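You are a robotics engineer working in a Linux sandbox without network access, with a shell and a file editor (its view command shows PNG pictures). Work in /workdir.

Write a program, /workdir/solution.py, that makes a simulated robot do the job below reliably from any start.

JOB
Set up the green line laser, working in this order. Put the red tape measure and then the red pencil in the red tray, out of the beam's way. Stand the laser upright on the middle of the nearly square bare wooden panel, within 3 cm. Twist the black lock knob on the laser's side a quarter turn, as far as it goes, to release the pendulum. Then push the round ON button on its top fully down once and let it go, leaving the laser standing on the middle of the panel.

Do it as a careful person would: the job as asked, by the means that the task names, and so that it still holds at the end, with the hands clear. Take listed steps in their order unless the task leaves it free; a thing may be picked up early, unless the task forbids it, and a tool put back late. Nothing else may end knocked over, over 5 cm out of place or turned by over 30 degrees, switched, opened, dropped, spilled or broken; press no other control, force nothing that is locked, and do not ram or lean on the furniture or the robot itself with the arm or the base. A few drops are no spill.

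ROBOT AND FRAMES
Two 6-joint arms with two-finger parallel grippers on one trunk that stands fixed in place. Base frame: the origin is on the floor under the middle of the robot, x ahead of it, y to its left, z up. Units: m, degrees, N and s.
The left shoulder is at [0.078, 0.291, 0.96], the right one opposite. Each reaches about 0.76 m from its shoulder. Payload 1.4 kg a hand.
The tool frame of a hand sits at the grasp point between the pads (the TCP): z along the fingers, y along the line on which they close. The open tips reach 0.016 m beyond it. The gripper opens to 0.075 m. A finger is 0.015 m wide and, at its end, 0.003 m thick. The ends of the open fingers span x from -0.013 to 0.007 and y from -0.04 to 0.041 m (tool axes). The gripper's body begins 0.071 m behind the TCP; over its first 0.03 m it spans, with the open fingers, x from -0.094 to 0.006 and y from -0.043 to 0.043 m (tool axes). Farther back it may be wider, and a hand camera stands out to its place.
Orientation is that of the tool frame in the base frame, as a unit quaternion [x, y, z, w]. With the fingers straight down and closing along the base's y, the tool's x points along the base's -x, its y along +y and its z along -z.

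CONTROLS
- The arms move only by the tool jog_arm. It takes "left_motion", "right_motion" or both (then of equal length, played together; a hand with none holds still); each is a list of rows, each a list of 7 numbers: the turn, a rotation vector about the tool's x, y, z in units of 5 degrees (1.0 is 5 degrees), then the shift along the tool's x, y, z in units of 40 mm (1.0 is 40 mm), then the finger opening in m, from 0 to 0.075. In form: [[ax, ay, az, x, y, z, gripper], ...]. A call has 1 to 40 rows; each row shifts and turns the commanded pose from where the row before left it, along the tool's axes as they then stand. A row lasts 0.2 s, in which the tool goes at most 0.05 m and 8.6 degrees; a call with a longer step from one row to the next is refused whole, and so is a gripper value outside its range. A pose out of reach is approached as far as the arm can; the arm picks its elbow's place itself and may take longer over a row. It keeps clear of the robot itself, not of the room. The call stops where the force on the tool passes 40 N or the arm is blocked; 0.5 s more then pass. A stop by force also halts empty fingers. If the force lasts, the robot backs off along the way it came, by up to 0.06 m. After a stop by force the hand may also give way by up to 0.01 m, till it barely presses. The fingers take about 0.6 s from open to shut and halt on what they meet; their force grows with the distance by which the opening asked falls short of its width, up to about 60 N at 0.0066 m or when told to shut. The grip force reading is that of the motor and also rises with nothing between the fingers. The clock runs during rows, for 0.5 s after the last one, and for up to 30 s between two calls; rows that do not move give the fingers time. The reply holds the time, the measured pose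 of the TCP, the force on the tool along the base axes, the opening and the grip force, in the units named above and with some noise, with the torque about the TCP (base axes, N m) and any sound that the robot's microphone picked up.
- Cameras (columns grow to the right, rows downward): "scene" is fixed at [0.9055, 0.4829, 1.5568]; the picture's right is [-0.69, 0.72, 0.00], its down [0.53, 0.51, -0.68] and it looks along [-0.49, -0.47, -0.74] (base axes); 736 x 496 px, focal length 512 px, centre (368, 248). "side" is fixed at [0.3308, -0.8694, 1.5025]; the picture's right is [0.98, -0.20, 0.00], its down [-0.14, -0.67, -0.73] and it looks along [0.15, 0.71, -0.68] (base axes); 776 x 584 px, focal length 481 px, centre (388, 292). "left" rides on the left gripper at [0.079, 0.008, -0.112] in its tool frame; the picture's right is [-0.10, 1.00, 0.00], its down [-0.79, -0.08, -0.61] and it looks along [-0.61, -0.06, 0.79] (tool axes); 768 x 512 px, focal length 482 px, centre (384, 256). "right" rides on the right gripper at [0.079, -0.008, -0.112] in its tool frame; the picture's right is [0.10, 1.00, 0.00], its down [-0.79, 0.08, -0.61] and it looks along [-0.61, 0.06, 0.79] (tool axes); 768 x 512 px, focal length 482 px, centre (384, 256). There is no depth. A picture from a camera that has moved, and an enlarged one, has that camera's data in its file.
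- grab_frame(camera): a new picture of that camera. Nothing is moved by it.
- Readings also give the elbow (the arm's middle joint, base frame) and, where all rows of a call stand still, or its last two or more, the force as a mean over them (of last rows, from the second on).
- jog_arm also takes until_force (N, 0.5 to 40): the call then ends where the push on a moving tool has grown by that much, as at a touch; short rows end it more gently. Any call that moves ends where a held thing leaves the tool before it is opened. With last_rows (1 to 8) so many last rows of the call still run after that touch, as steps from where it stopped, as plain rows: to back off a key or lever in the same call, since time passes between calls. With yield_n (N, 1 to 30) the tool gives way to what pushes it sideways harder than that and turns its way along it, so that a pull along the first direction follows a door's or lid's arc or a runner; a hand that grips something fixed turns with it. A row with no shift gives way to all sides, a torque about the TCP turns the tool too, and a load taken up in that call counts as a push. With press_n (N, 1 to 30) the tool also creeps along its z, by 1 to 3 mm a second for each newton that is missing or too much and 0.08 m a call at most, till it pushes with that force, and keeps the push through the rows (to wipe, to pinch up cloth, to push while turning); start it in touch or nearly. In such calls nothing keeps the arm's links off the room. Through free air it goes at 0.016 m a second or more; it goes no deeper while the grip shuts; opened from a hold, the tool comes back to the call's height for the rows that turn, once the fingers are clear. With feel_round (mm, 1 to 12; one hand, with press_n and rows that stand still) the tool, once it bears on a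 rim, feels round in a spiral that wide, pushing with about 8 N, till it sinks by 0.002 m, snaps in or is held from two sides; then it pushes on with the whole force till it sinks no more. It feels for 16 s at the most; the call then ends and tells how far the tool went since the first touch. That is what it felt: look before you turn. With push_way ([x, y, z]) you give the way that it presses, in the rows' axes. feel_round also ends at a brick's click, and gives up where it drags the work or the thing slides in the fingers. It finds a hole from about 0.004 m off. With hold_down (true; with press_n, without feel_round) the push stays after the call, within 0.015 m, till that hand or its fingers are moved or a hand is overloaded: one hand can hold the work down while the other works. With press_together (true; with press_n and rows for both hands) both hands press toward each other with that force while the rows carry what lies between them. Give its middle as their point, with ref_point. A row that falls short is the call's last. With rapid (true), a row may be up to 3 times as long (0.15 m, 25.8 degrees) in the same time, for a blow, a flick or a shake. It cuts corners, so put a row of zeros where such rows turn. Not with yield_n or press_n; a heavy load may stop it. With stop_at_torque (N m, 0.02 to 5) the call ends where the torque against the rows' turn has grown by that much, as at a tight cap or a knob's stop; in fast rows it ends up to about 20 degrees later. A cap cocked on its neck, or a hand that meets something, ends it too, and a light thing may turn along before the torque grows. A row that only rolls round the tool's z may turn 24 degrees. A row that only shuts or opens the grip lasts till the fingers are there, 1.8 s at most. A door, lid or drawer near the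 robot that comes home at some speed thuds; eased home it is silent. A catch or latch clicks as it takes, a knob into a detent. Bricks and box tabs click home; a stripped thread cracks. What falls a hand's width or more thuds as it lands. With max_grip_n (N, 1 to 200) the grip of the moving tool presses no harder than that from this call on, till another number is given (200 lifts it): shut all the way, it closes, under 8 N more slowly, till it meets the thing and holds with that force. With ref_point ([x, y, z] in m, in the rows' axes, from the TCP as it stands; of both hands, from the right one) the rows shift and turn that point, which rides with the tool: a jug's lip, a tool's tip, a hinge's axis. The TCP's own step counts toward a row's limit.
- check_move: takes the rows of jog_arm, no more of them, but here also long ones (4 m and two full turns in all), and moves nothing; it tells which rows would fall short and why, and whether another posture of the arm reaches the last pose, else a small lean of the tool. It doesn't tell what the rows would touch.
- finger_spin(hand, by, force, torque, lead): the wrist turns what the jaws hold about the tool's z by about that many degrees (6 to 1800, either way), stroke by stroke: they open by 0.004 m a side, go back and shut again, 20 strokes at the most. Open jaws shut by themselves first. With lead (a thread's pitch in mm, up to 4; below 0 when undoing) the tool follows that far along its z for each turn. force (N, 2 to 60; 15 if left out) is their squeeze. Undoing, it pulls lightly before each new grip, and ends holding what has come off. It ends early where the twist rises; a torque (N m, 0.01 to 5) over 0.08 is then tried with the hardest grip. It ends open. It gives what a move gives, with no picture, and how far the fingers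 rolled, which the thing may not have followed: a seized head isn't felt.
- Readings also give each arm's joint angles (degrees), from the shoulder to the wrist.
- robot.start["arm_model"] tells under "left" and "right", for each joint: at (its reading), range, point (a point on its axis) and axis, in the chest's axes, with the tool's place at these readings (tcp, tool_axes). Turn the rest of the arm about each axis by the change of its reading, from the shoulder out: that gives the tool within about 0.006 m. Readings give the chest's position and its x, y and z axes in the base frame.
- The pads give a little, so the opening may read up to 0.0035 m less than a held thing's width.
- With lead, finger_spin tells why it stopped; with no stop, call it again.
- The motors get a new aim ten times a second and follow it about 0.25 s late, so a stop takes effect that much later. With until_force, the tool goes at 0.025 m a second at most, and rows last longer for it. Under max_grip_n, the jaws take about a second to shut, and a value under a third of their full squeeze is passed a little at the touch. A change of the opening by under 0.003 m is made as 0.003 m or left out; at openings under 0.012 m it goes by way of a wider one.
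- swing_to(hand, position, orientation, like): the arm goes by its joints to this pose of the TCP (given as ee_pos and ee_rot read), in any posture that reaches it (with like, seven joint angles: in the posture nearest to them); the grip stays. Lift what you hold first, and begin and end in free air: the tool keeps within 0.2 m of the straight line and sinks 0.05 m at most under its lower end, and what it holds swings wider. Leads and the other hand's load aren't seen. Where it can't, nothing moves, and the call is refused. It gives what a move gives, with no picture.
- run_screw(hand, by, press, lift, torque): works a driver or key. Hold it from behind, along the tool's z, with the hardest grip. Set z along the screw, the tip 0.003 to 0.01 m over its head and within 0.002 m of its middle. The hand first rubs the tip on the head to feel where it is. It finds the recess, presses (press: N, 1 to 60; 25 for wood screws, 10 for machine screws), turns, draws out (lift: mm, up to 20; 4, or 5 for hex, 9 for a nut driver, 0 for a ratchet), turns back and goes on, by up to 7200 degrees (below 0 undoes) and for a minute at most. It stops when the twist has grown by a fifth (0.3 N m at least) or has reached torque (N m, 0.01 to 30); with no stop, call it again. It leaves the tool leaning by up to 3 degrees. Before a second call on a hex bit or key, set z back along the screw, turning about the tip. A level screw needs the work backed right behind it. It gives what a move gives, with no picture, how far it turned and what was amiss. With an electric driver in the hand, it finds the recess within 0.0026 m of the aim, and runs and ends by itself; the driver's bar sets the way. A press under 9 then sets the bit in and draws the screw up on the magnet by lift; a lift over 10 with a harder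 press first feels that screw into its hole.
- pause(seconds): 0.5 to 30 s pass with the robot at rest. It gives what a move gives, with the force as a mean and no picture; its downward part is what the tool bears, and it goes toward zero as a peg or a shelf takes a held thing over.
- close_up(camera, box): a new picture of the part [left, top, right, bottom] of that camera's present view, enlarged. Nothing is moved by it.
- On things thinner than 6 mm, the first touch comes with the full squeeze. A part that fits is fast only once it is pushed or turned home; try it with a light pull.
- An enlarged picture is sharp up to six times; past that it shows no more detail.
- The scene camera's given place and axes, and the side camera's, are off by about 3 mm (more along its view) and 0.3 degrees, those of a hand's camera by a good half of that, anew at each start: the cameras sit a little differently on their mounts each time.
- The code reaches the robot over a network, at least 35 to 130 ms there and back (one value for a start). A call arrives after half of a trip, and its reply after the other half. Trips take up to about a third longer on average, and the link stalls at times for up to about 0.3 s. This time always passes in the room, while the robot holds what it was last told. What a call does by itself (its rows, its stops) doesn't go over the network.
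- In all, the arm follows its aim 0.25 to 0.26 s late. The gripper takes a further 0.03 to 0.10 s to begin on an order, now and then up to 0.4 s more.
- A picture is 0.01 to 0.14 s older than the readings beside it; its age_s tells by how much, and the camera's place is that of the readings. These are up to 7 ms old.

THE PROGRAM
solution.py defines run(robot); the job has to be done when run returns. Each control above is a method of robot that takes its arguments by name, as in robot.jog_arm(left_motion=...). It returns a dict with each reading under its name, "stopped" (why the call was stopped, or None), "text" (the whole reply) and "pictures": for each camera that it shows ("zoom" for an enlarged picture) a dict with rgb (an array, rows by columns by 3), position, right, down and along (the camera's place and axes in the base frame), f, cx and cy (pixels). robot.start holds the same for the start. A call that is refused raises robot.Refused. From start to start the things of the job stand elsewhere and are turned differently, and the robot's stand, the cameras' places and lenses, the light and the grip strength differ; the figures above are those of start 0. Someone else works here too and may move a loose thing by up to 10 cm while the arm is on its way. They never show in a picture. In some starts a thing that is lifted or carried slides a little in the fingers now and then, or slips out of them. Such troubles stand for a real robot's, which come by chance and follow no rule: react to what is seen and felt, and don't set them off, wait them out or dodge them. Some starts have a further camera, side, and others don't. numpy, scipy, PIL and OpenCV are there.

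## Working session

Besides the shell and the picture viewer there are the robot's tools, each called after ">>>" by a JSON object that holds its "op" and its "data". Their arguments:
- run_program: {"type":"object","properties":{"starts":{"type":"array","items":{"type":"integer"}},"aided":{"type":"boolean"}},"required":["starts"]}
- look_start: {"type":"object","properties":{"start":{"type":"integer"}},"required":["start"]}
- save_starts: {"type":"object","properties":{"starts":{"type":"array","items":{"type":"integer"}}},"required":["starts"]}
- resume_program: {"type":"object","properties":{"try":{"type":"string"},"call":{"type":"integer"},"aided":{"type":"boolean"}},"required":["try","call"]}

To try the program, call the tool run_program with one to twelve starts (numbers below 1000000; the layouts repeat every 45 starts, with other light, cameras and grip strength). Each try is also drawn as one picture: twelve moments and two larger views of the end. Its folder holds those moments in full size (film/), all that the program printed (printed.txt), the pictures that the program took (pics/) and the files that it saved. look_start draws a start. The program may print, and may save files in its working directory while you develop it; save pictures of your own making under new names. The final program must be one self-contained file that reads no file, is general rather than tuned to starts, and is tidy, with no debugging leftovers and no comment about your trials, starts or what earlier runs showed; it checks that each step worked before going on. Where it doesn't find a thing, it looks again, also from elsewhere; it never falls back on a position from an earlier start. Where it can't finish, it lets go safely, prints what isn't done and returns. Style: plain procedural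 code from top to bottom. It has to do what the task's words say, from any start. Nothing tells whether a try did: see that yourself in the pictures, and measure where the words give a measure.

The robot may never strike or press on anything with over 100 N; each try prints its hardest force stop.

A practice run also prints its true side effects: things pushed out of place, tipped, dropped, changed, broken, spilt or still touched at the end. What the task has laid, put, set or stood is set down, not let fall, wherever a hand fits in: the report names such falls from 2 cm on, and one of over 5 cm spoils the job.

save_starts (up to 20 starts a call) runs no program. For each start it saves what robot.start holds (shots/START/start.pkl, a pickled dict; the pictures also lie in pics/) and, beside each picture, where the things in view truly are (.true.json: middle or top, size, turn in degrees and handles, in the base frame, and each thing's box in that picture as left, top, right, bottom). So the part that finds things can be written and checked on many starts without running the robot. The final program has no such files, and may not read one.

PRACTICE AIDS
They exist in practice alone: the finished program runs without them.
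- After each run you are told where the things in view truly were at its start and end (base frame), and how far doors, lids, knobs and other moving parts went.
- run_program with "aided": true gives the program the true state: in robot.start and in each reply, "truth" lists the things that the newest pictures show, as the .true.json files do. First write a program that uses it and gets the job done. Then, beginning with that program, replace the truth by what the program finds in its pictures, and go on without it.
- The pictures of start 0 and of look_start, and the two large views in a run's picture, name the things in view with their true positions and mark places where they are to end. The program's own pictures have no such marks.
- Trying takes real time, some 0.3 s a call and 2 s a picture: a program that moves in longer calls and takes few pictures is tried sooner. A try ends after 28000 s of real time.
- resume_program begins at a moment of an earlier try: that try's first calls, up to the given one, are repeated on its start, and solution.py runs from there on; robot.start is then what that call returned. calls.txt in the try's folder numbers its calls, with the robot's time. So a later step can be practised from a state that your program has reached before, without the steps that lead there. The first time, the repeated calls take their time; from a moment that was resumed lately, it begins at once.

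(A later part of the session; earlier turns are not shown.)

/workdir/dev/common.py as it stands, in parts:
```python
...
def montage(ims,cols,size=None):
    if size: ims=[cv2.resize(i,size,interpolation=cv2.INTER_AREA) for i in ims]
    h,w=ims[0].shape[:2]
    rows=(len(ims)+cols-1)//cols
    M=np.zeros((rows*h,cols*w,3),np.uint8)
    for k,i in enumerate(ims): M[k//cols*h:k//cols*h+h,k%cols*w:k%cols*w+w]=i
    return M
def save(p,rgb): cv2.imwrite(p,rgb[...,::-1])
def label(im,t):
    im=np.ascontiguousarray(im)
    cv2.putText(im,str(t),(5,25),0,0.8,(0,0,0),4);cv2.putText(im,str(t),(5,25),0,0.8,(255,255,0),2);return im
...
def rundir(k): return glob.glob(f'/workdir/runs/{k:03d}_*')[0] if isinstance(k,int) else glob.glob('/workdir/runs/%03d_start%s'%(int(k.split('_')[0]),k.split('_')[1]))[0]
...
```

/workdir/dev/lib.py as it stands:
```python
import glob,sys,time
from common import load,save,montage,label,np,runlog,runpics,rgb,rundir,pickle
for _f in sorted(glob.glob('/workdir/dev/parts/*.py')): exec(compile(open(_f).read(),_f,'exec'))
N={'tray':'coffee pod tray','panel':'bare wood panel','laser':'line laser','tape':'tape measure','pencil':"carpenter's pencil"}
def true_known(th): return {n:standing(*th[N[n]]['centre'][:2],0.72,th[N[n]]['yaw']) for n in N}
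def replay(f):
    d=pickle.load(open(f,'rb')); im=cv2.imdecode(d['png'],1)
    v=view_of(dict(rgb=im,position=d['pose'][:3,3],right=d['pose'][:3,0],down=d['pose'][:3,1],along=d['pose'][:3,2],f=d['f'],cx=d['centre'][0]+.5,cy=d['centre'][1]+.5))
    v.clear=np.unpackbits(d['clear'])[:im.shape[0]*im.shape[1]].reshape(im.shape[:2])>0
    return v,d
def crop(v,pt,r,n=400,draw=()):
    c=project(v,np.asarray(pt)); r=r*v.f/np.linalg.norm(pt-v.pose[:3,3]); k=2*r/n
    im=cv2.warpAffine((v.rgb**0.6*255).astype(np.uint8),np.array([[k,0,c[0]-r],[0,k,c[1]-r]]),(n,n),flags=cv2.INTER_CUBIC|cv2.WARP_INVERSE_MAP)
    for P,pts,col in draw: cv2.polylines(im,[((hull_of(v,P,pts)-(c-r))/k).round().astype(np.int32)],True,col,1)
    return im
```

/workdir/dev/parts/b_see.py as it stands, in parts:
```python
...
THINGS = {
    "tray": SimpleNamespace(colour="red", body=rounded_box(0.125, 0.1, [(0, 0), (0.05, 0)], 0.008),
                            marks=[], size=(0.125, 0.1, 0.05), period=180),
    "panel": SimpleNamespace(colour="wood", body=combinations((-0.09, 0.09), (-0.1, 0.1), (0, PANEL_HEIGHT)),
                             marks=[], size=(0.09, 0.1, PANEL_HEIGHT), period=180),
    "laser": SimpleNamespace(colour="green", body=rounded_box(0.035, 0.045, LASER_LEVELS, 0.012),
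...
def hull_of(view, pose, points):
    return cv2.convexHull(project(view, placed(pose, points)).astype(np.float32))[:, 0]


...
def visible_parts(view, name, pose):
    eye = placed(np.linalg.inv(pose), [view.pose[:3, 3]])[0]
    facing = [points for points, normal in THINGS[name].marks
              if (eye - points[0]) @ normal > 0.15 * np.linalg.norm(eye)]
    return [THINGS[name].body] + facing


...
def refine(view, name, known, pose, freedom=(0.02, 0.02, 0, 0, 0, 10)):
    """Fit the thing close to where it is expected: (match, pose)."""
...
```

View /workdir/runs/011_start45/film.png

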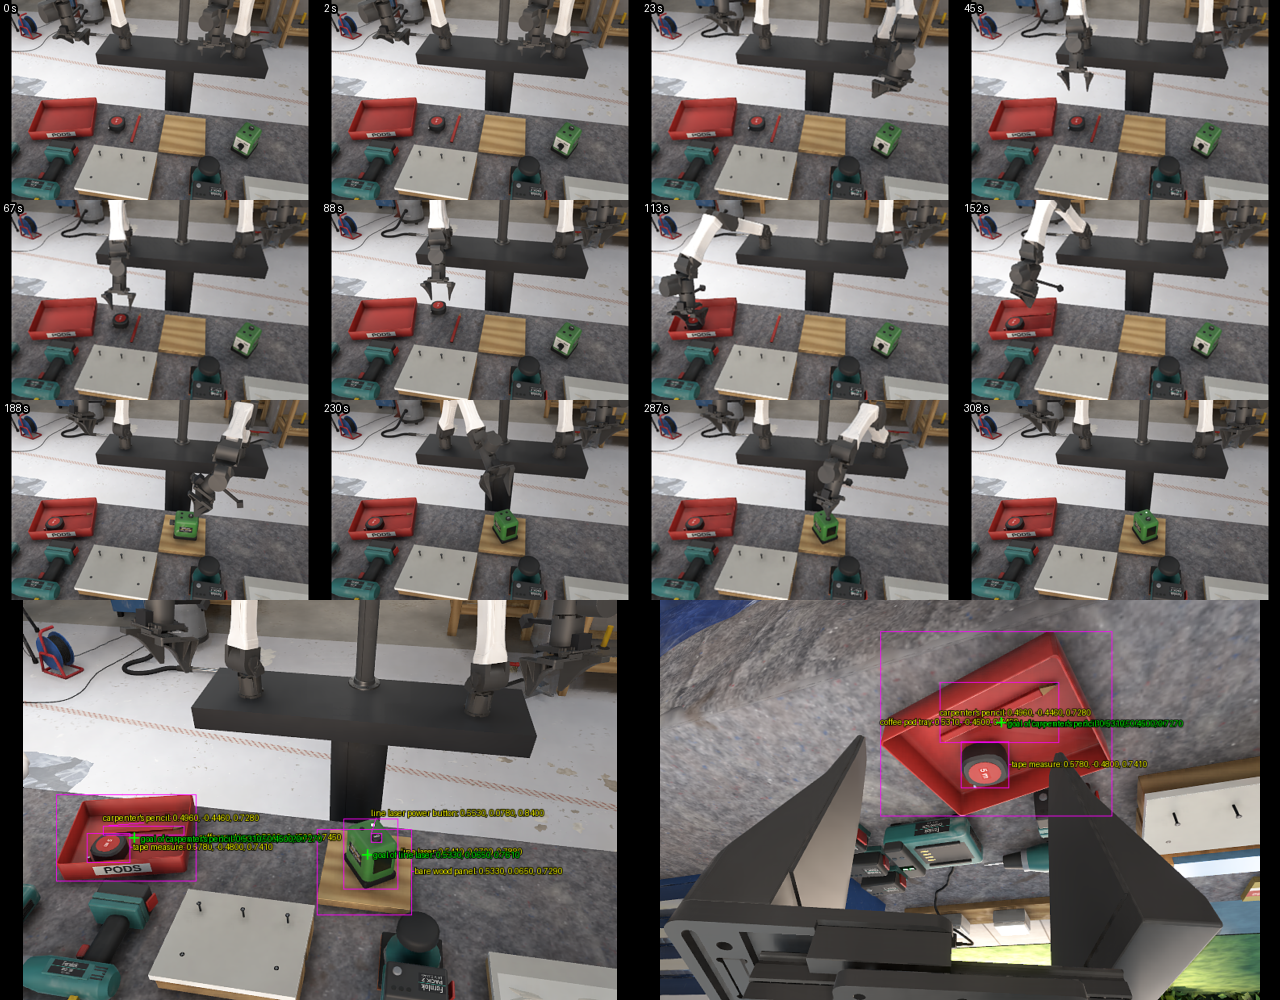

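```bash
cd /workdir/dev; cat > ov.py <<'E'
from lib import *
ims=[]
for a in sys.argv[3:]:
    k,i=a.split(':'); v,d=replay(glob.glob(rundir(k)+'/r%03d*'%int(i))[0]); name=d['name']
    keep={}; _o=outline_points
    def outline_points(*a): keep['p']=_o(*a); return keep['p']
    m,P=refine(v,name,d['known'],d['prior'],*d['args']); outline_points=_o
    im=np.ascontiguousarray((v.rgb**0.7*255).astype(np.uint8))
    H=hull_of(v,P,THINGS[name].body); lo=np.clip(H.min(0)-30,0,None); hi=np.minimum(H.max(0)+30,im.shape[1::-1]); n=int(sys.argv[2]); s=n/(hi-lo).max()
    im=cv2.warpAffine(im,np.array([[s,0,-lo[0]*s],[0,s,-lo[1]*s]]),(n,n),flags=cv2.INTER_CUBIC)
    for part in visible_parts(v,name,P): cv2.polylines(im,[((hull_of(v,P,part)-lo)*s).round().astype(np.int32)],True,(255,255,0),1)
    for q in keep['p'][::2]: cv2.circle(im,tuple(((q[:2]-lo)*s).round().astype(int).tolist()),1,(255,0,255),-1)
    ims.append(label(im,'%s %.2f'%(a,m)))
save('z.png',montage(ims,int(sys.argv[1])))
E
python ov.py 3 500 11_45:112 11_45:130 11_45:133 11_45:154 11_45:177 11_1:78
```

```text
Traceback (most recent call last):
  File "/workdir/dev/ov.py", line 12, in <module>
    for q in keep['p'][::2]: cv2.circle(im,tuple(((q[:2]-lo)*s).round().astype(int).tolist()),1,(255,0,255),-1)
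             ~~~~^^^^^
KeyError: 'p'
```

View /workdir/dev/z.png

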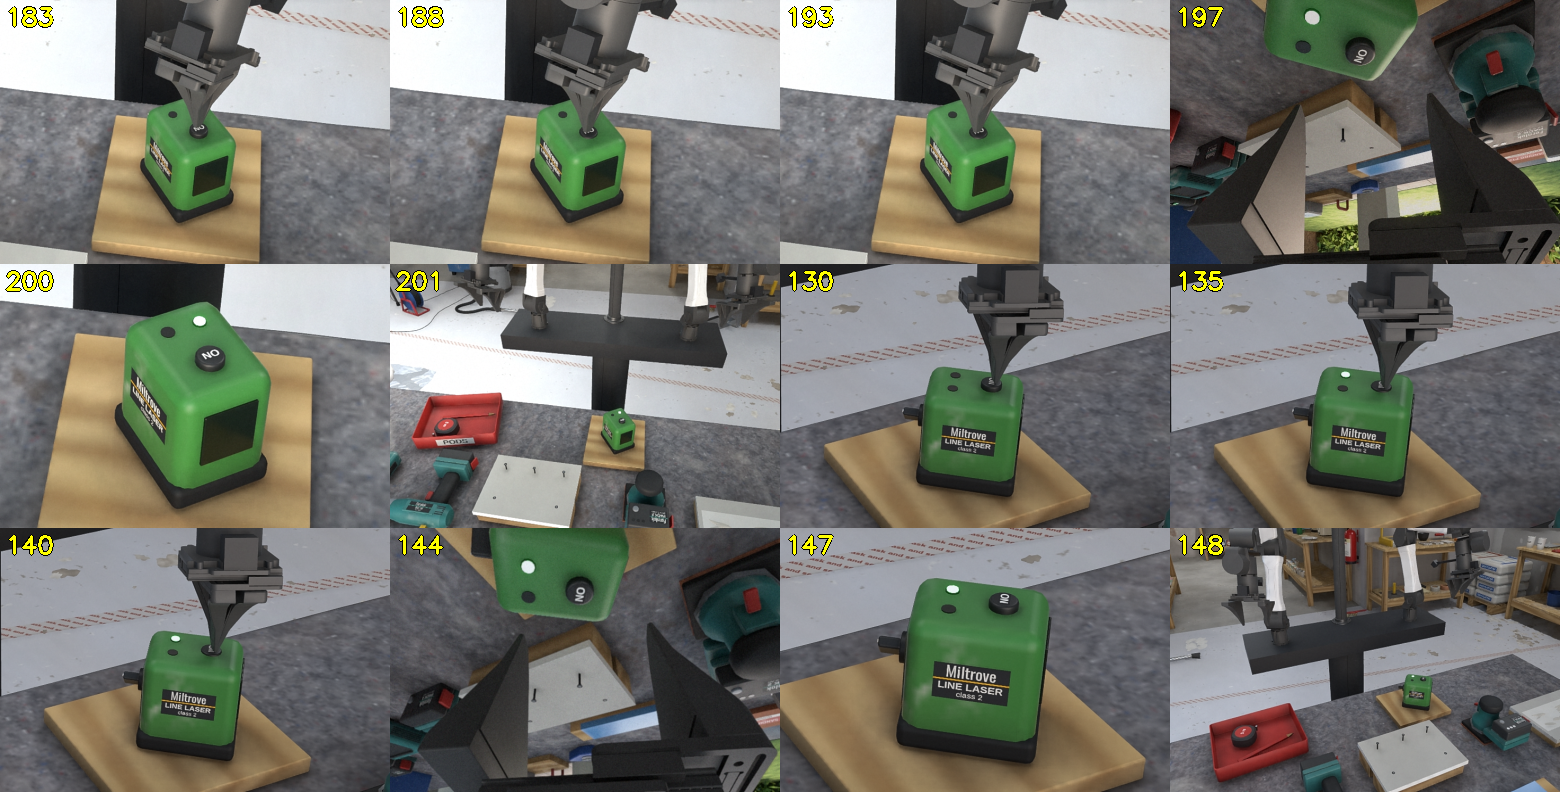

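```bash
cd /workdir/dev && ls && wc -l parts/*.py && cat build.sh && cat parts/a_base.py parts/b_see.py
```

```text
arm0.py
build.sh
col.py
common.py
devtail.py
ex1.py
ex2.py
fing.py
fing2.py
fing_left.npy
fing_right.npy
fit1.py
fit2.py
kin.py
lag.py
lib.py
loc6.pkl
loc7_1.pkl
loc7_2.pkl
loc7_45.pkl
logwrap.py
m0.png
m12.png
m24.png
m36.png
m_1.txt
m_2.txt
m_45.txt
match.py
mv.py
o1.txt
o2.txt
ov.py
parts
rect.py
sag.py
st.py
t1.py
t2.py
t3.py
tab.py
tab2.py
tplan.py
tsee.py
z.png
   89 parts/a_base.py
  259 parts/b_see.py
   87 parts/c_cloth.py
  227 parts/d_arm.py
  172 parts/e_plan.py
  267 parts/f_steps.py
 1101 total
#!/bin/bash
cd /workdir/dev
if [ "$1" = final ]; then cat parts/*.py | grep -v '  # dev$' > ../solution.py; else cat parts/*.py devtail.py | sed 's/^\( *\)print(\(.*\))  # say$/\1_b.print(\2)/' > ../solution.py; fi
python -m py_compile ../solution.py && wc -l ../solution.py
"""Set up the line laser: clear the tape measure and the pencil into the tray, stand the laser
on the panel, free its pendulum and switch it on.

Things are found by fitting their shapes to colour outlines in the pictures. The hands' readings
are corrected by matching the bench cloth's pattern between the hand cameras and the scene camera.
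Poses are 4 x 4 matrices in the base frame; a thing's origin is the middle of its foot.
Lengths are in metres, angles in degrees.
"""
from itertools import product
from types import SimpleNamespace

import cv2
import numpy as np
from scipy import ndimage
from scipy.optimize import least_squares
from scipy.spatial import cKDTree
from scipy.spatial.transform import Rotation

HANDS = ("left", "right")
BENCH_Z = 0.72
PANEL_HEIGHT = 0.018
TRAY_FLOOR = 0.004


class GiveUp(Exception):
    """A step cannot be finished."""


# ---------------------------------------------------------------- poses

def shift(x, y, z):
    x, y, z = np.broadcast_arrays(x, y, z)
    pose = np.tile(np.eye(4), x.shape + (1, 1))
    pose[..., :3, 3] = np.stack([x, y, z], -1)
    return pose


def turn(axis, degrees):
    angle = np.radians(degrees)
    i, j = {"x": (1, 2), "y": (2, 0), "z": (0, 1)}[axis]
    pose = np.tile(np.eye(4), np.shape(angle) + (1, 1))
    pose[..., i, i] = pose[..., j, j] = np.cos(angle)
    pose[..., j, i] = np.sin(angle)
    pose[..., i, j] = -np.sin(angle)
    return pose


def standing(x, y, z, yaw):
    return shift(x, y, z) @ turn("z", yaw)


def nudged(pose, twist):
    """The pose shifted by twist[:3] and turned about its own origin by twist[3:], in base axes."""
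    moved = pose.copy()
    moved[:3, 3] += twist[:3]
    moved[:3, :3] = cv2.Rodrigues(np.radians(twist[3:]))[0] @ pose[:3, :3]
    return moved


def twist_between(start, end):
    rotation = Rotation.from_matrix(end[:3, :3] @ start[:3, :3].T)
    return np.r_[end[:3, 3] - start[:3, 3], rotation.as_rotvec(degrees=True)]


def placed(pose, points):
    return np.asarray(points) @ np.swapaxes(pose[..., :3, :3], -1, -2) + pose[..., None, :3, 3]


def yaw_of(pose):
    return np.degrees(np.arctan2(pose[..., 1, 0], pose[..., 0, 0]))


def tilt_of(pose):
    return np.degrees(np.arccos(np.clip(pose[2, 2], -1, 1)))


def first_of(entry):
    return entry[0]


def wrapped(degrees):
    return (degrees + 180) % 360 - 180


def apart(first, second):
    """Level distance between two poses."""
    return np.linalg.norm(first[..., :2, 3] - second[..., :2, 3], axis=-1)


# ---------------------------------------------------------------- the things' shapes

def combinations(*values):
    return np.array(list(product(*values)))


def discs(x, y, zs, radius):
    angles = np.radians(np.arange(0, 360, 15))
    return np.array([[x + radius * np.cos(a), y + radius * np.sin(a), z] for z in zs for a in angles])


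def rounded_box(half_x, half_y, levels, radius):
    """levels: (height, inset) pairs."""
    angles = np.radians(np.arange(0, 91, 22.5))
    return np.array([[sx * (half_x - radius + (radius - inset) * np.cos(a)),
                      sy * (half_y - radius + (radius - inset) * np.sin(a)), z]
                     for z, inset in levels for a in angles for sx in (1, -1) for sy in (1, -1)])


LASER_LEVELS = [(0.016, 0.002), (0.022, 0.0), (0.088, 0.0), (0.0926, 0.0009), (0.0965, 0.0035),
                (0.0991, 0.0074), (0.1, 0.0119)]
LASER_MARKS = [
    (discs(0, 0.015, (0.1, 0.1055), 0.0092), (0, 0, 1)),
    (discs(0.012, -0.02, (0.1005,), 0.0043), (0, 0, 1)),
    (discs(-0.012, -0.02, (0.1005,), 0.0043), (0, 0, 1)),
    (combinations((-0.029, 0.029), (-0.0455,), (0.03, 0.0885)), (0, -1, 0)),
    (combinations((-0.018, 0.018), (0.045, 0.046), (0.043, 0.087)), (0, 1, 0)),
    (combinations((0.035,), (-0.0246, 0.0246), (0.0465, 0.074)), (1, 0, 0)),
]
LETTERING_SKEW = -3
# For each thing: its colour, the convex part that has this colour, marks of other colours on it
# with the way they face, its half extents and height, and the turn after which it looks the same.
THINGS = {
    "tray": SimpleNamespace(colour="red", body=rounded_box(0.125, 0.1, [(0, 0), (0.05, 0)], 0.008),
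                            marks=[], size=(0.125, 0.1, 0.05), period=180),
    "panel": SimpleNamespace(colour="wood", body=combinations((-0.09, 0.09), (-0.1, 0.1), (0, PANEL_HEIGHT)),
                             marks=[], size=(0.09, 0.1, PANEL_HEIGHT), period=180),
    "laser": SimpleNamespace(colour="green", body=rounded_box(0.035, 0.045, LASER_LEVELS, 0.012),
                             marks=LASER_MARKS, size=(0.037, 0.047, 0.106), period=360),
    "tape": SimpleNamespace(colour="red", body=discs(0, 0, (0.035,), 0.0238),
                            marks=[], size=(0.035, 0.035, 0.035), period=20),
    "pencil": SimpleNamespace(colour="red", body=combinations((-0.0775, 0.0775), (-0.0058, 0.0058), (0.0005, 0.007)),
                              marks=[], size=(0.095, 0.006, 0.008), period=180),
}
# Hue, its spread, least saturation, least value, and the mix of r, g and b that measures the colour.
COLOURS = {"red": (-2, 15, 0.36, 0.14, (1, -0.5, -0.5)), "wood": (36, 13, 0.22, 0.25, (0.7, 0.3, -1)),
           "green": (118, 30, 0.22, 0.08, (-0.6, 1, -0.4))}


# ---------------------------------------------------------------- finding things in pictures

def view_of(picture):
    pose = shift(*picture["position"])
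    axes = np.array([picture["right"], picture["down"], picture["along"]]).T
    pose[:3, :3] = Rotation.from_matrix(axes).as_matrix()
    rgb = np.asarray(picture["rgb"], np.float32) / 255
    smooth = cv2.GaussianBlur(rgb, (0, 0), 0.7)
    return SimpleNamespace(rgb=rgb, smooth=smooth, hsv=cv2.cvtColor(smooth, cv2.COLOR_RGB2HSV), pose=pose,
                           f=picture["f"], centre=np.array([picture["cx"], picture["cy"]]) - 0.5,
                           clear=np.ones(rgb.shape[:2], bool))


def project(view, points):
    local = (points - view.pose[:3, 3]) @ view.pose[:3, :3]
    return view.centre + view.f * local[..., :2] / np.maximum(local[..., 2:], 0.01)


def on_level(view, pixels, z):
    """Where the rays through these pixels meet the level z."""
    flat = (np.asarray(pixels, float) - view.centre) / view.f
    rays = np.concatenate([flat, np.ones_like(flat[..., :1])], -1) @ view.pose[:3, :3].T
    return view.pose[:3, 3] + rays * (z - view.pose[2, 3]) / np.minimum(rays[..., 2:], -1e-3)


def pixel_size(view, pose):
    return np.linalg.norm(pose[:3, 3] - view.pose[:3, 3]) / view.f


def colour_mask(view, colour, around=None, area=0):
    """Pixels of this colour, cut where it has faded to half, whether into dark or into light.

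    Where an area of it is expected in the mask around, it may be as pale as glare has made it there.
    """
    hue, saturation, value = np.moveaxis(view.hsv, -1, 0)
    middle, spread, least_saturation, least_value, mix = COLOURS[colour]
    tinted = (np.abs(wrapped(hue - middle)) < spread) & (value > least_value)
    if area:
        typical = np.sort((saturation * tinted)[around])[-int(0.6 * area) - 1]
        least_saturation = np.where(around, np.clip(0.6 * typical, 0.12, least_saturation), least_saturation)
    strength = view.smooth @ np.float32(mix)
    nearby = cv2.dilate(strength * (tinted & (saturation > least_saturation)), np.ones((5, 5)))
    return (nearby > 0) & (strength > nearby / 2)


def hull_of(view, pose, points):
    return cv2.convexHull(project(view, placed(pose, points)).astype(np.float32))[:, 0]


def filled(view, pose, points, margin=0):
    """Mask of the pixels that a convex shape covers."""
    mask = np.zeros(view.rgb.shape[:2], np.uint8)
    outline = np.round(np.clip(hull_of(view, pose, points), -1e4, 1e4)).astype(np.int32)
    cv2.fillConvexPoly(mask, outline, 1)
    if margin:
        cv2.polylines(mask, [outline], True, 1, 2 * int(margin) + 1)
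    return mask > 0


def in_sight(view, pixels):
    """Which of these pixels lie in the picture and aren't hidden by the hand."""
    return ndimage.map_coordinates(view.clear, pixels.T[::-1], order=0)


def outline_points(view, mask, pose):
    """Points on the mask's outline, where it runs smoothly, each with its outward normal."""
    rows, columns = np.nonzero(mask[:, 1:] != mask[:, :-1])
    across = np.c_[columns + 0.5, rows]
    rows, columns = np.nonzero(mask[1:] != mask[:-1])
    points = np.r_[across, np.c_[columns, rows + 0.5]]
    down, right = np.gradient(cv2.GaussianBlur(np.float32(~mask), (0, 0), 0.7))
    blur = max(0.0012 / pixel_size(view, pose), 0.7)
    right, down, size = (ndimage.map_coordinates(cv2.GaussianBlur(layer, (0, 0), blur), points.T[::-1], order=1)
                         for layer in (right, down, np.hypot(right, down)))
    length = np.hypot(right, down) + 1e-9
    return np.c_[points, right / length, down / length][in_sight(view, points) & (length > 0.85 * size)]


def along(corner_points, spacing):
    """Evenly spaced points on the line through these corners."""
    lengths = np.r_[0, np.cumsum(np.linalg.norm(np.diff(corner_points, axis=0), axis=1))]
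    marks = np.arange(0, lengths[-1] + 1e-9, spacing)
    return np.array([np.interp(marks, lengths, column) for column in np.transpose(corner_points)]).T


def visible_parts(view, name, pose):
    eye = placed(np.linalg.inv(pose), [view.pose[:3, 3]])[0]
    facing = [points for points, normal in THINGS[name].marks
              if (eye - points[0]) @ normal > 0.15 * np.linalg.norm(eye)]
    return [THINGS[name].body] + facing


def outline_gaps(view, parts, pose, points):
    """Signed distance in pixels from each point to the nearest outline that faces its way."""
    gaps = []
    for part in parts:
        hull = hull_of(view, pose, part).astype(float)
        sides = np.roll(hull, -1, 0) - hull
        normals = sides[:, ::-1] * (1, -1) / (np.linalg.norm(sides, axis=1, keepdims=True) + 1e-9)
        beyond = points[:, :2] @ normals.T - (hull * normals).sum(1)
        facing = (points[:, 2:] * normals[beyond.argmax(1)]).sum(1) * (1 if part is parts[0] else -1)
        gaps.append(np.where(facing > 0, beyond.max(1), 1000))
    gaps = np.array(gaps)
    return gaps[np.abs(gaps).argmin(0), np.arange(len(points))]


def fit_outline(view, name, pose, points, freedom, widths=(0.006, 0.002, 0.0006)):
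    """Move the pose till the thing's outlines lie on the points; freedom is its spread on six axes."""
    points = points[::len(points) // 350 + 1]
    parts = visible_parts(view, name, pose)
    freedom = np.asarray(freedom, float)
    spread = np.diag(freedom)[freedom > 0]

    def residuals(steps, width):
        gaps = outline_gaps(view, parts, nudged(pose, (steps - 1) @ spread), points) / width
        return np.r_[gaps / np.sqrt(1 + gaps ** 2), steps - 1]

    steps = np.ones(len(spread))
    for width in widths:
        pixels = max(width / pixel_size(view, pose), 1.0)
        steps = least_squares(residuals, steps, args=(pixels,), diff_step=1e-3, max_nfev=15, xtol=1e-3).x
    return nudged(pose, (steps - 1) @ spread)


def match_of(view, name, pose, mask, points):
    """0 to 1: how much of the thing's outline is seen, less any colour that spills over it."""
    parts = visible_parts(view, name, pose)
    slack = max(0.0012 / pixel_size(view, pose), 1.3)
    hulls = [np.clip(hull_of(view, pose, part), -2000, 3000) for part in parts]
    expected = np.concatenate([along(np.r_[hull, hull[:1]], 2) for hull in hulls])
    shown = expected[in_sight(view, expected)]
    seen = (cKDTree(points[:, :2]).query(shown)[0] < slack).sum() / max(len(shown), 0.5 * len(expected))
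    return seen if THINGS[name].marks else seen * filled(view, pose, parts[0], slack)[mask].mean() ** 2


def outside_tray(view, name, known):
    """Where a thing can be told by its colour, which the tray may share."""
    if name == "pencil" and "tray" in known:
        return ~filled(view, known["tray"], THINGS["tray"].body, 1 + 0.003 / pixel_size(view, known["tray"]))
    return np.ones_like(view.clear)


def support_z(known, name, x, y):
    """Height of what a thing stands on at this place."""
    if name != "panel" and "panel" in known:
        local = placed(np.linalg.inv(known["panel"]), [[x, y, 0]])[0]
        if (np.abs(local[:2]) < THINGS["panel"].size[:2]).all():
            return BENCH_Z + PANEL_HEIGHT
    return BENCH_Z


def lettering_yaw(view, pose):
    """The tape measure's turn, from the white lettering on its red disc."""
    disc = filled(view, pose, discs(0, 0, (0.035,), 0.02)) & view.clear
    if disc.sum() < 20:
        return yaw_of(pose)
    paleness = view.smooth[..., 1][disc]
    pale = paleness >= (np.median(paleness) + np.percentile(paleness, 98)) / 2
    spots = on_level(view, np.argwhere(disc)[pale, ::-1], pose[2, 3] + 0.035)[:, :2]
    spots -= spots.mean(0)
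    x, y = np.linalg.eigh(spots.T @ spots)[1][:, 1]
    return yaw_of(pose) + wrapped(2 * (np.degrees(np.arctan2(y, x)) - LETTERING_SKEW - yaw_of(pose))) / 2


def refine(view, name, known, pose, freedom=(0.02, 0.02, 0, 0, 0, 10)):
    """Fit the thing close to where it is expected: (match, pose)."""
    pose = standing(*pose[:2, 3], support_z(known, name, *pose[:2, 3]), yaw_of(pose))
    allowed = outside_tray(view, name, known)
    around = filled(view, pose, THINGS[name].body, 0.012 / pixel_size(view, pose)) & allowed
    area = (filled(view, pose, THINGS[name].body) & allowed & view.clear).sum()
    mask = colour_mask(view, THINGS[name].colour, around, area) & allowed
    count, labels = cv2.connectedComponents(mask.astype(np.uint8))
    near = np.bincount(labels[mask & around], minlength=count)
    likely = near > 0.03 * area
    if name == "tape":
        likely &= np.bincount(labels.ravel()) < 2 * area
    mask = likely[labels]
    points = outline_points(view, mask if THINGS[name].marks else ndimage.binary_fill_holes(mask), pose)
    if len(points) < 20:
        return 0.0, pose
    fits = [fit_outline(view, name, pose, points, freedom, widths + (0.002, 0.0006)) for widths in ((), (0.015, 0.005))]
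    match, pose = max(((match_of(view, name, fit, mask, points), fit) for fit in fits), key=first_of)
    return match, standing(*pose[:3, 3], lettering_yaw(view, pose) if name == "tape" else yaw_of(pose))


def search(view, name, known):
    """Fit the thing to each likely patch of its colour: a list of (match, pose), best first."""
    thing = THINGS[name]
    middle_z = (thing.body[:, 2].min() + thing.body[:, 2].max()) / 2
    mask = colour_mask(view, thing.colour) & outside_tray(view, name, known)
    _, labels, stats, middles = cv2.connectedComponentsWithStats(mask.astype(np.uint8))
    found = []
    for label in np.argsort(-stats[1:, cv2.CC_STAT_AREA])[:25] + 1:
        x, y, _ = on_level(view, middles[label], BENCH_Z + middle_z)
        z = support_z(known, name, x, y)
        x, y, _ = on_level(view, middles[label], z + middle_z)
        guesses = standing(x, y, z, np.arange(0, thing.period, 20))
        areas = [cv2.contourArea(hull_of(view, guess, thing.body)) for guess in guesses]
        if np.hypot(x, y) > 1.1 or not 0.25 * min(areas) < stats[label, cv2.CC_STAT_AREA] < 1.6 * max(areas):
            continue
        blob = labels == label
        points = outline_points(view, blob if thing.marks else ndimage.binary_fill_holes(blob), guesses[0])
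        if len(points) < 20:
            continue
        rough = [fit_outline(view, name, guess, points[::len(points) // 120 + 1], (0.05, 0.05, 0, 0, 0, 30),
                             (0.015, 0.004)) for guess in guesses]
        rough.sort(key=lambda pose: -match_of(view, name, pose, blob, points))
        fine = [fit_outline(view, name, pose, points, (0.02, 0.02, 0.002, 0, 0, 10)) for pose in rough[:3]]
        found.append(max(((match_of(view, name, pose, blob, points), pose) for pose in fine), key=first_of))
    return sorted(found, key=first_of, reverse=True)
```

```bash
cd /workdir/dev && cat parts/c_cloth.py parts/d_arm.py
```

```text
# ---------------------------------------------------------------- placing a camera by the cloth's pattern

CELL = 0.001
MAP_CORNER = np.array([-0.3, -1.1])
MAP_CELLS = (1500, 2000)


def lens_of(view):
    return np.array([[view.f, 0, view.centre[0]], [0, view.f, view.centre[1]], [0, 0, 1]])


def cell_place(cells):
    flat = MAP_CORNER + CELL * np.asarray(cells, float)
    return np.concatenate([flat, np.full_like(flat[..., :1], BENCH_Z)], -1)


def pattern_of(view, corner, size):
    """The cloth's fine pattern, as seen from straight above, in a window of the map; and where it is seen."""
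    to_ray = np.c_[[0, CELL, 0], [CELL, 0, 0], cell_place(corner) - view.pose[:3, 3]]
    warp = lens_of(view) @ view.pose[:3, :3].T @ to_ray
    grey = np.float32(view.clear & (view.hsv[..., 1] < 0.3))
    layers = np.dstack([np.log(view.smooth.mean(2) + 0.03), grey])
    layers = cv2.warpPerspective(layers, warp, size[::-1], flags=cv2.INTER_LINEAR | cv2.WARP_INVERSE_MAP)
    seen = cv2.erode(np.float32(layers[..., 1] > 0.5), np.ones((5, 5)))
    fine, coarse = (cv2.GaussianBlur(layers[..., 0] * seen, (0, 0), width)
                    / (cv2.GaussianBlur(seen, (0, 0), width) + 1e-4) for width in (1.2, 5))
    pattern = (fine - coarse) * seen
    return pattern / (np.sqrt(cv2.GaussianBlur(pattern ** 2, (0, 0), 6)) + 0.01), seen


def map_cloth(job):
    """Map the cloth round the things from enlarged parts of the scene camera's view."""
    view = view_of(job.robot.start["pictures"]["scene"])
    height, width = view.clear.shape
    total, count = np.zeros((2,) + MAP_CELLS, np.float32)
    for left, top in product(range(4), repeat=2):
        box = np.array([left * width, top * height, (left + 1) * width, (top + 1) * height]) // 4
        places = on_level(view, combinations(np.linspace(*box[::2], 4), np.linspace(*box[1::2], 4), [0])[:, :2], BENCH_Z)
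        if min(np.linalg.norm(places - pose[:3, 3], axis=1).min() for pose in job.known.values()) < 0.2:
            part = view_of(job.robot.close_up(camera="scene", box=box.tolist())["pictures"]["zoom"])
            pattern, seen = pattern_of(part, (0, 0), MAP_CELLS)
            total += pattern
            count += seen
    job.cloth = total / np.maximum(count, 1)


def peak_of(scores):
    """(score, place to a fraction of a cell) of the highest score, which may not lie on the rim."""
    i, j = np.unravel_index(scores.argmax(), scores.shape)
    if min(i, j) == 0 or max(i, j) == len(scores) - 1:
        return 0.0, None
    before, after = scores[[i - 1, i], [j, j - 1]], scores[[i + 1, i], [j, j + 1]]
    return scores[i, j], (i, j) + (before - after) / (2 * (before + after - 2 * scores[i, j]) - 1e-9)


def locate(cloth, view):
    """Correct the view's pose by matching patches of the cloth with the map. Tells whether it worked."""
    for reach, half, slack in ((55, 24, 3.0), (6, 16, 1.2)):
        ahead = on_level(view, view.centre, BENCH_Z) - view.pose[:3, 3]
        middle = view.pose[:3, 3] + ahead * min(1, 0.3 / np.linalg.norm(ahead))
        corner = np.clip((middle[:2] - MAP_CORNER) // CELL - 300, 90, np.subtract(MAP_CELLS, 690)).astype(int)
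        pattern, seen = pattern_of(view, corner, (600, 600))
        pixels, places = [], []
        for i, j in product(range(half, 600 - half, 16), repeat=2):
            patch = np.s_[i - half:i + half, j - half:j + half]
            if seen[patch].mean() < 0.8:
                continue
            top, left = corner + (i, j) - half - reach
            around = cloth[top:top + 2 * (half + reach), left:left + 2 * (half + reach)]
            score, offset = peak_of(cv2.matchTemplate(around, pattern[patch], cv2.TM_CCOEFF_NORMED))
            if score > 0.4:
                pixels.append(project(view, cell_place(corner + (i, j))))
                places.append(cell_place(corner + (i, j) + offset - reach))
        if len(places) < 20:
            return False
        pixels, places = np.array(pixels), np.array(places)
        agree = cv2.findHomography(places[:, :2], pixels, cv2.RANSAC, slack)[1].ravel() > 0
        if agree.sum() < 15 or np.linalg.eigvalsh(np.cov(places[agree, :2].T))[0] < 0.012 ** 2:
            return False
        guess = np.linalg.inv(view.pose)
        _, turned, moved = cv2.solvePnP(places[agree], pixels[agree], lens_of(view), None,
                                        cv2.Rodrigues(guess[:3, :3])[0], guess[:3, 3:].copy(), True)
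        view.pose = np.linalg.inv(nudged(shift(*moved.ravel()), np.r_[0, 0, 0, np.degrees(turned.ravel())]))
    print('  located', agree.sum(), 'of', len(agree))  # dev
    return True


# ---------------------------------------------------------------- the arms' geometry

SHOULDERS = {"left": (0.06, 0.3, 0.96), "right": (0.06, -0.3, 0.96)}
SHOULDER_LINK, UPPER_ARM, WRIST_LINK = 0.02, 0.264, 0.074
FOREARM = (0.245, 0, 0.06)
WRIST_TO_TOOL = (0.044, 0, 0.1663)
OPEN = 0.075
# By joint: heading, shoulder, elbow, and the wrist's pitch, yaw and roll.
LOWEST = np.array([-110, -60, 30, -84, -82, -112])
HIGHEST = np.array([110, 110, 160, 84, 82, 112])
COMFORT = np.array([20, 20, 30, 15, 25, 15])
FRICTION_LAG = np.array([0.18, 0.72, 0.4, 0.25, 0.32, 0.33])
RAISING = np.array([0, -1, 0.6, 0, 0, 0])
PARKED = {"left": np.array([25, -15, 105, 75, 0, 0]), "right": np.array([-25, -15, 105, 75, 0, 0])}
# The edge of an open finger as its hand's camera sees it, in the tool's frame.
FINGER_EDGE = np.array([[-42.5, 37.9, -34.8], [-17.2, 37.2, 0], [-4.4, 37, 13.3], [5.1, 37.4, 14.9],
                        [6.7, 39.7, 14], [5.1, 45.6, -11.7]]) / 1000


def forward(hand, joints):
    heading, shoulder, elbow, pitch, yaw, roll = np.moveaxis(joints, -1, 0)
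    return (standing(*SHOULDERS[hand], heading) @ shift(SHOULDER_LINK, 0, 0) @ turn("y", shoulder)
            @ shift(0, 0, UPPER_ARM) @ turn("y", elbow - 90) @ shift(*FOREARM) @ turn("y", pitch - 90)
            @ shift(0, 0, -WRIST_LINK) @ turn("x", yaw) @ turn("z", roll) @ turn("y", 180) @ shift(*WRIST_TO_TOOL))


def inverse(hand, pose):
    """Joint angles for a tool pose; beyond reach, the elbow comes out straight."""
    x, y, z = np.moveaxis(pose[..., :3, 3] - pose[..., :3, :3] @ WRIST_TO_TOOL - SHOULDERS[hand], -1, 0)
    heading = np.arctan2(y, x)
    axes = turn("z", -np.degrees(heading))[..., :3, :3] @ pose[..., :3, :3] * (-1, 1, -1)
    slope = np.arctan2(axes[..., 0, 2], axes[..., 2, 2])
    out, up = np.hypot(x, y) - SHOULDER_LINK + WRIST_LINK * np.sin(slope), z + WRIST_LINK * np.cos(slope)
    forearm = np.linalg.norm(FOREARM)
    bend = np.arccos(np.clip((out ** 2 + up ** 2 - UPPER_ARM ** 2 - forearm ** 2) / (2 * UPPER_ARM * forearm), -1, 1))
    shoulder = np.arctan2(out, up) - np.arctan2(forearm * np.sin(bend), UPPER_ARM + forearm * np.cos(bend))
    elbow = bend + np.arctan2(FOREARM[2], FOREARM[0])
    return np.degrees(np.stack([heading, shoulder, elbow, slope + np.pi - shoulder - elbow,
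                                -np.arcsin(np.clip(axes[..., 1, 2], -1, 1)),
                                np.arctan2(axes[..., 1, 0], axes[..., 1, 1])], -1))


def jacobian(hand, joints):
    poses = forward(hand, joints + np.r_[np.zeros((1, 6)), 0.01 * np.eye(6)])
    return np.array([twist_between(poses[0], pose) for pose in poses[1:]]).T / 0.01


def finger_points(opening):
    """Corners of the finger on the tool's +y side."""
    return np.array([[-0.005, 0, 0.014], [0.006, 0, 0.015], [-0.005, 0.003, 0.014], [0.006, 0.003, 0.015],
                     [-0.018, 0, 0], [-0.018, 0.006, 0], [-0.045, 0, -0.035], [-0.045, 0.016, -0.035],
                     [0.006, 0.016, -0.035], [0.006, 0, -0.06], [0.006, 0.025, -0.06],
                     [-0.07, 0, -0.06], [-0.07, 0.025, -0.06]]) + (0, opening / 2, 0)


# ---------------------------------------------------------------- where the hands truly are

OFFSET_SPREAD = np.array([1, 1.2, 1.2, 3, 1.5, 3])
FRAME_SPREAD = np.array([0.012, 0.012, 0.005, 0.3, 0.3, 0.5])
LOCAL_SPREAD = np.array([0.0012, 0.0012, 0.0012, 0.25, 0.25, 0.25])
SIGHTING_NOISE = np.array([0.0007, 0.0007, 0.0007, 0.2, 0.2, 0.2])


def read_pose(reply, hand):
    pose = shift(*reply[hand + "_ee_pos"])
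    pose[:3, :3] = Rotation.from_quat(reply[hand + "_ee_rot"]).as_matrix()
    return pose


def new_arm(robot, hand):
    """joints and command are as the motors read them; offsets, sightings and weights correct them."""
    pose = read_pose(robot.start, hand)
    mount = np.linalg.inv(pose) @ view_of(robot.start["pictures"][hand]).pose
    joints = inverse(hand, pose)
    return SimpleNamespace(robot=robot, name=hand, reply=robot.start, joints=joints, command=joints,
                           way=np.zeros(6), opening=OPEN, given_mount=mount, mount=mount, edges=0,
                           offsets=np.zeros(6), sightings=[], postures=np.zeros((0, 6)), weights=np.zeros((0, 6)))


def likeness(postures, others):
    return np.exp(-((postures[..., None, :] - others) ** 2).sum(-1) / (2 * 20 ** 2))


def frame_error(arm):
    return FRAME_SPREAD ** 2 * arm.weights.sum(0)


def error_at(arm, posture):
    return frame_error(arm) + LOCAL_SPREAD ** 2 * (likeness(posture, arm.postures) @ arm.weights)


def learn_errors(arm):
    """Explain all sightings of the camera by joint offsets, a frame error and smooth local errors."""
    read = np.array([joints for joints, _ in arm.sightings])
    tools = [camera @ np.linalg.inv(arm.mount) for _, camera in arm.sightings]
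    for _ in range(2):
        arm.postures = read + arm.offsets
        slopes = np.concatenate([jacobian(arm.name, posture) for posture in arm.postures])
        misses = np.concatenate([twist_between(*pair) for pair in zip(forward(arm.name, arm.postures), tools)])
        covariance = (slopes * OFFSET_SPREAD ** 2 @ slopes.T
                      + np.kron(np.ones((len(read), len(read))), np.diag(FRAME_SPREAD ** 2))
                      + np.kron(likeness(arm.postures, arm.postures), np.diag(LOCAL_SPREAD ** 2))
                      + np.kron(np.eye(len(read)), np.diag(SIGHTING_NOISE ** 2)))
        weights = np.linalg.solve(covariance, misses + slopes @ arm.offsets)
        arm.offsets = OFFSET_SPREAD ** 2 * (slopes.T @ weights)
        arm.weights = weights.reshape(-1, 6)


def tool_pose(arm):
    posture = arm.joints + arm.offsets
    return nudged(forward(arm.name, posture), error_at(arm, posture))


def rough_postures(arm, poses):
    return inverse(arm.name, shift(*-frame_error(arm)[:3]) @ poses)


def posture_for(arm, pose):
    return inverse(arm.name, nudged(pose, -error_at(arm, rough_postures(arm, pose))))


def learn_mount(arm, view):
    """Find how the camera sits on the hand from the open fingers' edges, summed over all pictures."""
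    brightness = np.log(view.smooth.mean(2) + 0.05)
    arm.edges = arm.edges + np.minimum(np.hypot(*np.gradient(brightness)), 0.08)
    edge = along(FINGER_EDGE, 0.001)
    steps = np.arange(-0.004, 0.0041, 0.00025)
    moves = combinations(steps, steps, steps[::2] * 1.5)
    lens = SimpleNamespace(pose=arm.given_mount, f=view.f, centre=view.centre)
    pixels = project(lens, np.r_[edge, edge * (1, -1, 1)] - moves[:, None] @ arm.given_mount[:3, :3].T)
    scores = ndimage.map_coordinates(cv2.GaussianBlur(arm.edges, (0, 0), 0.7), pixels.T[::-1], order=1).mean(0)
    best = moves[np.argmax(scores * np.exp(-((moves / (0.015, 0.015, 0.015)) ** 2).sum(1)))]
    arm.mount = arm.given_mount @ shift(*best)
    print('  mount', best * 1000)  # dev


def hand_view(job, arm, learn=True):
    """A picture from the hand's camera, which also corrects the arm's readings where the cloth shows."""
    jog(arm, [], rest=1)
    view = view_of(arm.robot.grab_frame(camera=arm.name)["pictures"][arm.name])
    width = arm.reply[arm.name + "_grip_width"]
    if width > OPEN - 0.0005:
        learn_mount(arm, view)
    tool = tool_pose(arm)
    view.pose = expected = tool @ arm.mount
    view.clear[int(0.74 * len(view.clear)):] = False
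    for side in (1, -1):
        view.clear &= ~filled(view, tool, finger_points(width) * (1, side, 1), 6)
    if learn and job.cloth is not None and locate(job.cloth, view):
        miss = twist_between(expected, view.pose)
        print('  miss', np.round(twist_between(tool, view.pose @ np.linalg.inv(arm.mount)) * [1000, 1000, 1000, 1, 1, 1], 1))  # dev
        if np.linalg.norm(miss[:3]) < 0.06 and np.linalg.norm(miss[3:]) < 10:
            arm.sightings.append((arm.joints, view.pose))
    if arm.sightings:
        learn_errors(arm)
    view.pose = tool_pose(arm) @ arm.mount
    return view


# ---------------------------------------------------------------- moving

def steps_between(hand, start, end, pace):
    """Postures from start to end, about pace metres apart."""
    poses = forward(hand, np.linspace(start, end, 5))
    twists = np.array([twist_between(*pair) for pair in zip(poses, poses[1:])])
    size = max(np.linalg.norm(twists[:, :3], axis=1).max(), np.linalg.norm(twists[:, 3:], axis=1).max() / 190)
    return list(np.linspace(start, end, int(4 * size / pace) + 2)[1:])


def jog(arm, postures, pace=0.03, rest=0, **options):
    """Move through true postures, leading each joint by its friction. Tells whether it got to the end."""
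    strain = np.clip(arm.command - arm.joints - FRICTION_LAG * arm.way, -4, 4)
    joints, commands = arm.joints, [arm.command]
    for posture in postures:
        for step in steps_between(arm.name, joints, posture - arm.offsets, pace):
            arm.way = np.clip(arm.way + (step - joints) / 0.12, -1, 1)
            joints = step
            commands += steps_between(arm.name, commands[-1], joints + strain + FRICTION_LAG * arm.way, 0.04)
    commands += commands[-1:] * rest
    for first in range(0, len(commands) - 1, 40):
        poses = forward(arm.name, np.array(commands[first:first + 41]))
        rows = [[*Rotation.from_matrix(step[:3, :3]).as_rotvec(degrees=True) / 5, *step[:3, 3] / 0.04, arm.opening]
                for step in np.linalg.inv(poses[:-1]) @ poses[1:]]
        arm.reply = arm.robot.jog_arm(**{arm.name + "_motion": np.round(rows, 5).tolist()}, **options)
        arm.joints = inverse(arm.name, read_pose(arm.reply, arm.name))
        arm.command = commands[first + len(rows)]
        _state.lags.append((arm.name, arm.joints + arm.offsets, arm.command - arm.joints, arm.way, arm.reply[arm.name + "_grip_width"], arm.opening, len(_state.w.log) - 1, len(postures), bool(arm.reply["stopped"])))  # dev
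        if arm.reply["stopped"] or "out of reach" in arm.reply["text"]:
            print('  STOP', arm.reply["stopped"], "out of reach" in arm.reply["text"], arm.reply[arm.name + "_wrist_force"], np.round(arm.joints + arm.offsets))  # dev
            arm.command = arm.joints + FRICTION_LAG * arm.way
            return False
    return True


def follow(arm, poses, pace=0.015, **options):
    return jog(arm, [posture_for(arm, pose) for pose in poses], pace, **options)


def glide(arm, goal, pace=0.015, **options):
    """Move the tool in a straight line."""
    start = tool_pose(arm)
    twist = twist_between(start, goal)
    count = int(max(np.linalg.norm(twist[:3]) / 0.015, np.linalg.norm(twist[3:]) / 4)) + 1
    return follow(arm, [nudged(start, twist * k / count) for k in range(1, count + 1)], pace, **options)


def miss_of(arm, goal):
    """How far the tool is from the goal, along the goal's axes."""
    return (np.linalg.inv(goal) @ tool_pose(arm))[:3, 3]


def settle(arm, goal, tolerance=(0.003, 0.0008, 0.003)):
    """Take out what friction and load have left of the way to the goal."""
    for _ in range(5):
        print('   settle', np.round(miss_of(arm, goal) * 1000, 1), np.round(posture_for(arm, goal) - arm.joints - arm.offsets, 2))  # dev
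        if (np.abs(miss_of(arm, goal)) < tolerance).all():
            return True
        follow(arm, [goal])
    return (np.abs(miss_of(arm, goal)) < tolerance).all()


def set_fingers(arm, opening, **options):
    arm.opening = opening
    jog(arm, [], rest=4, **options)
    return arm.reply[arm.name + "_grip_width"]
```

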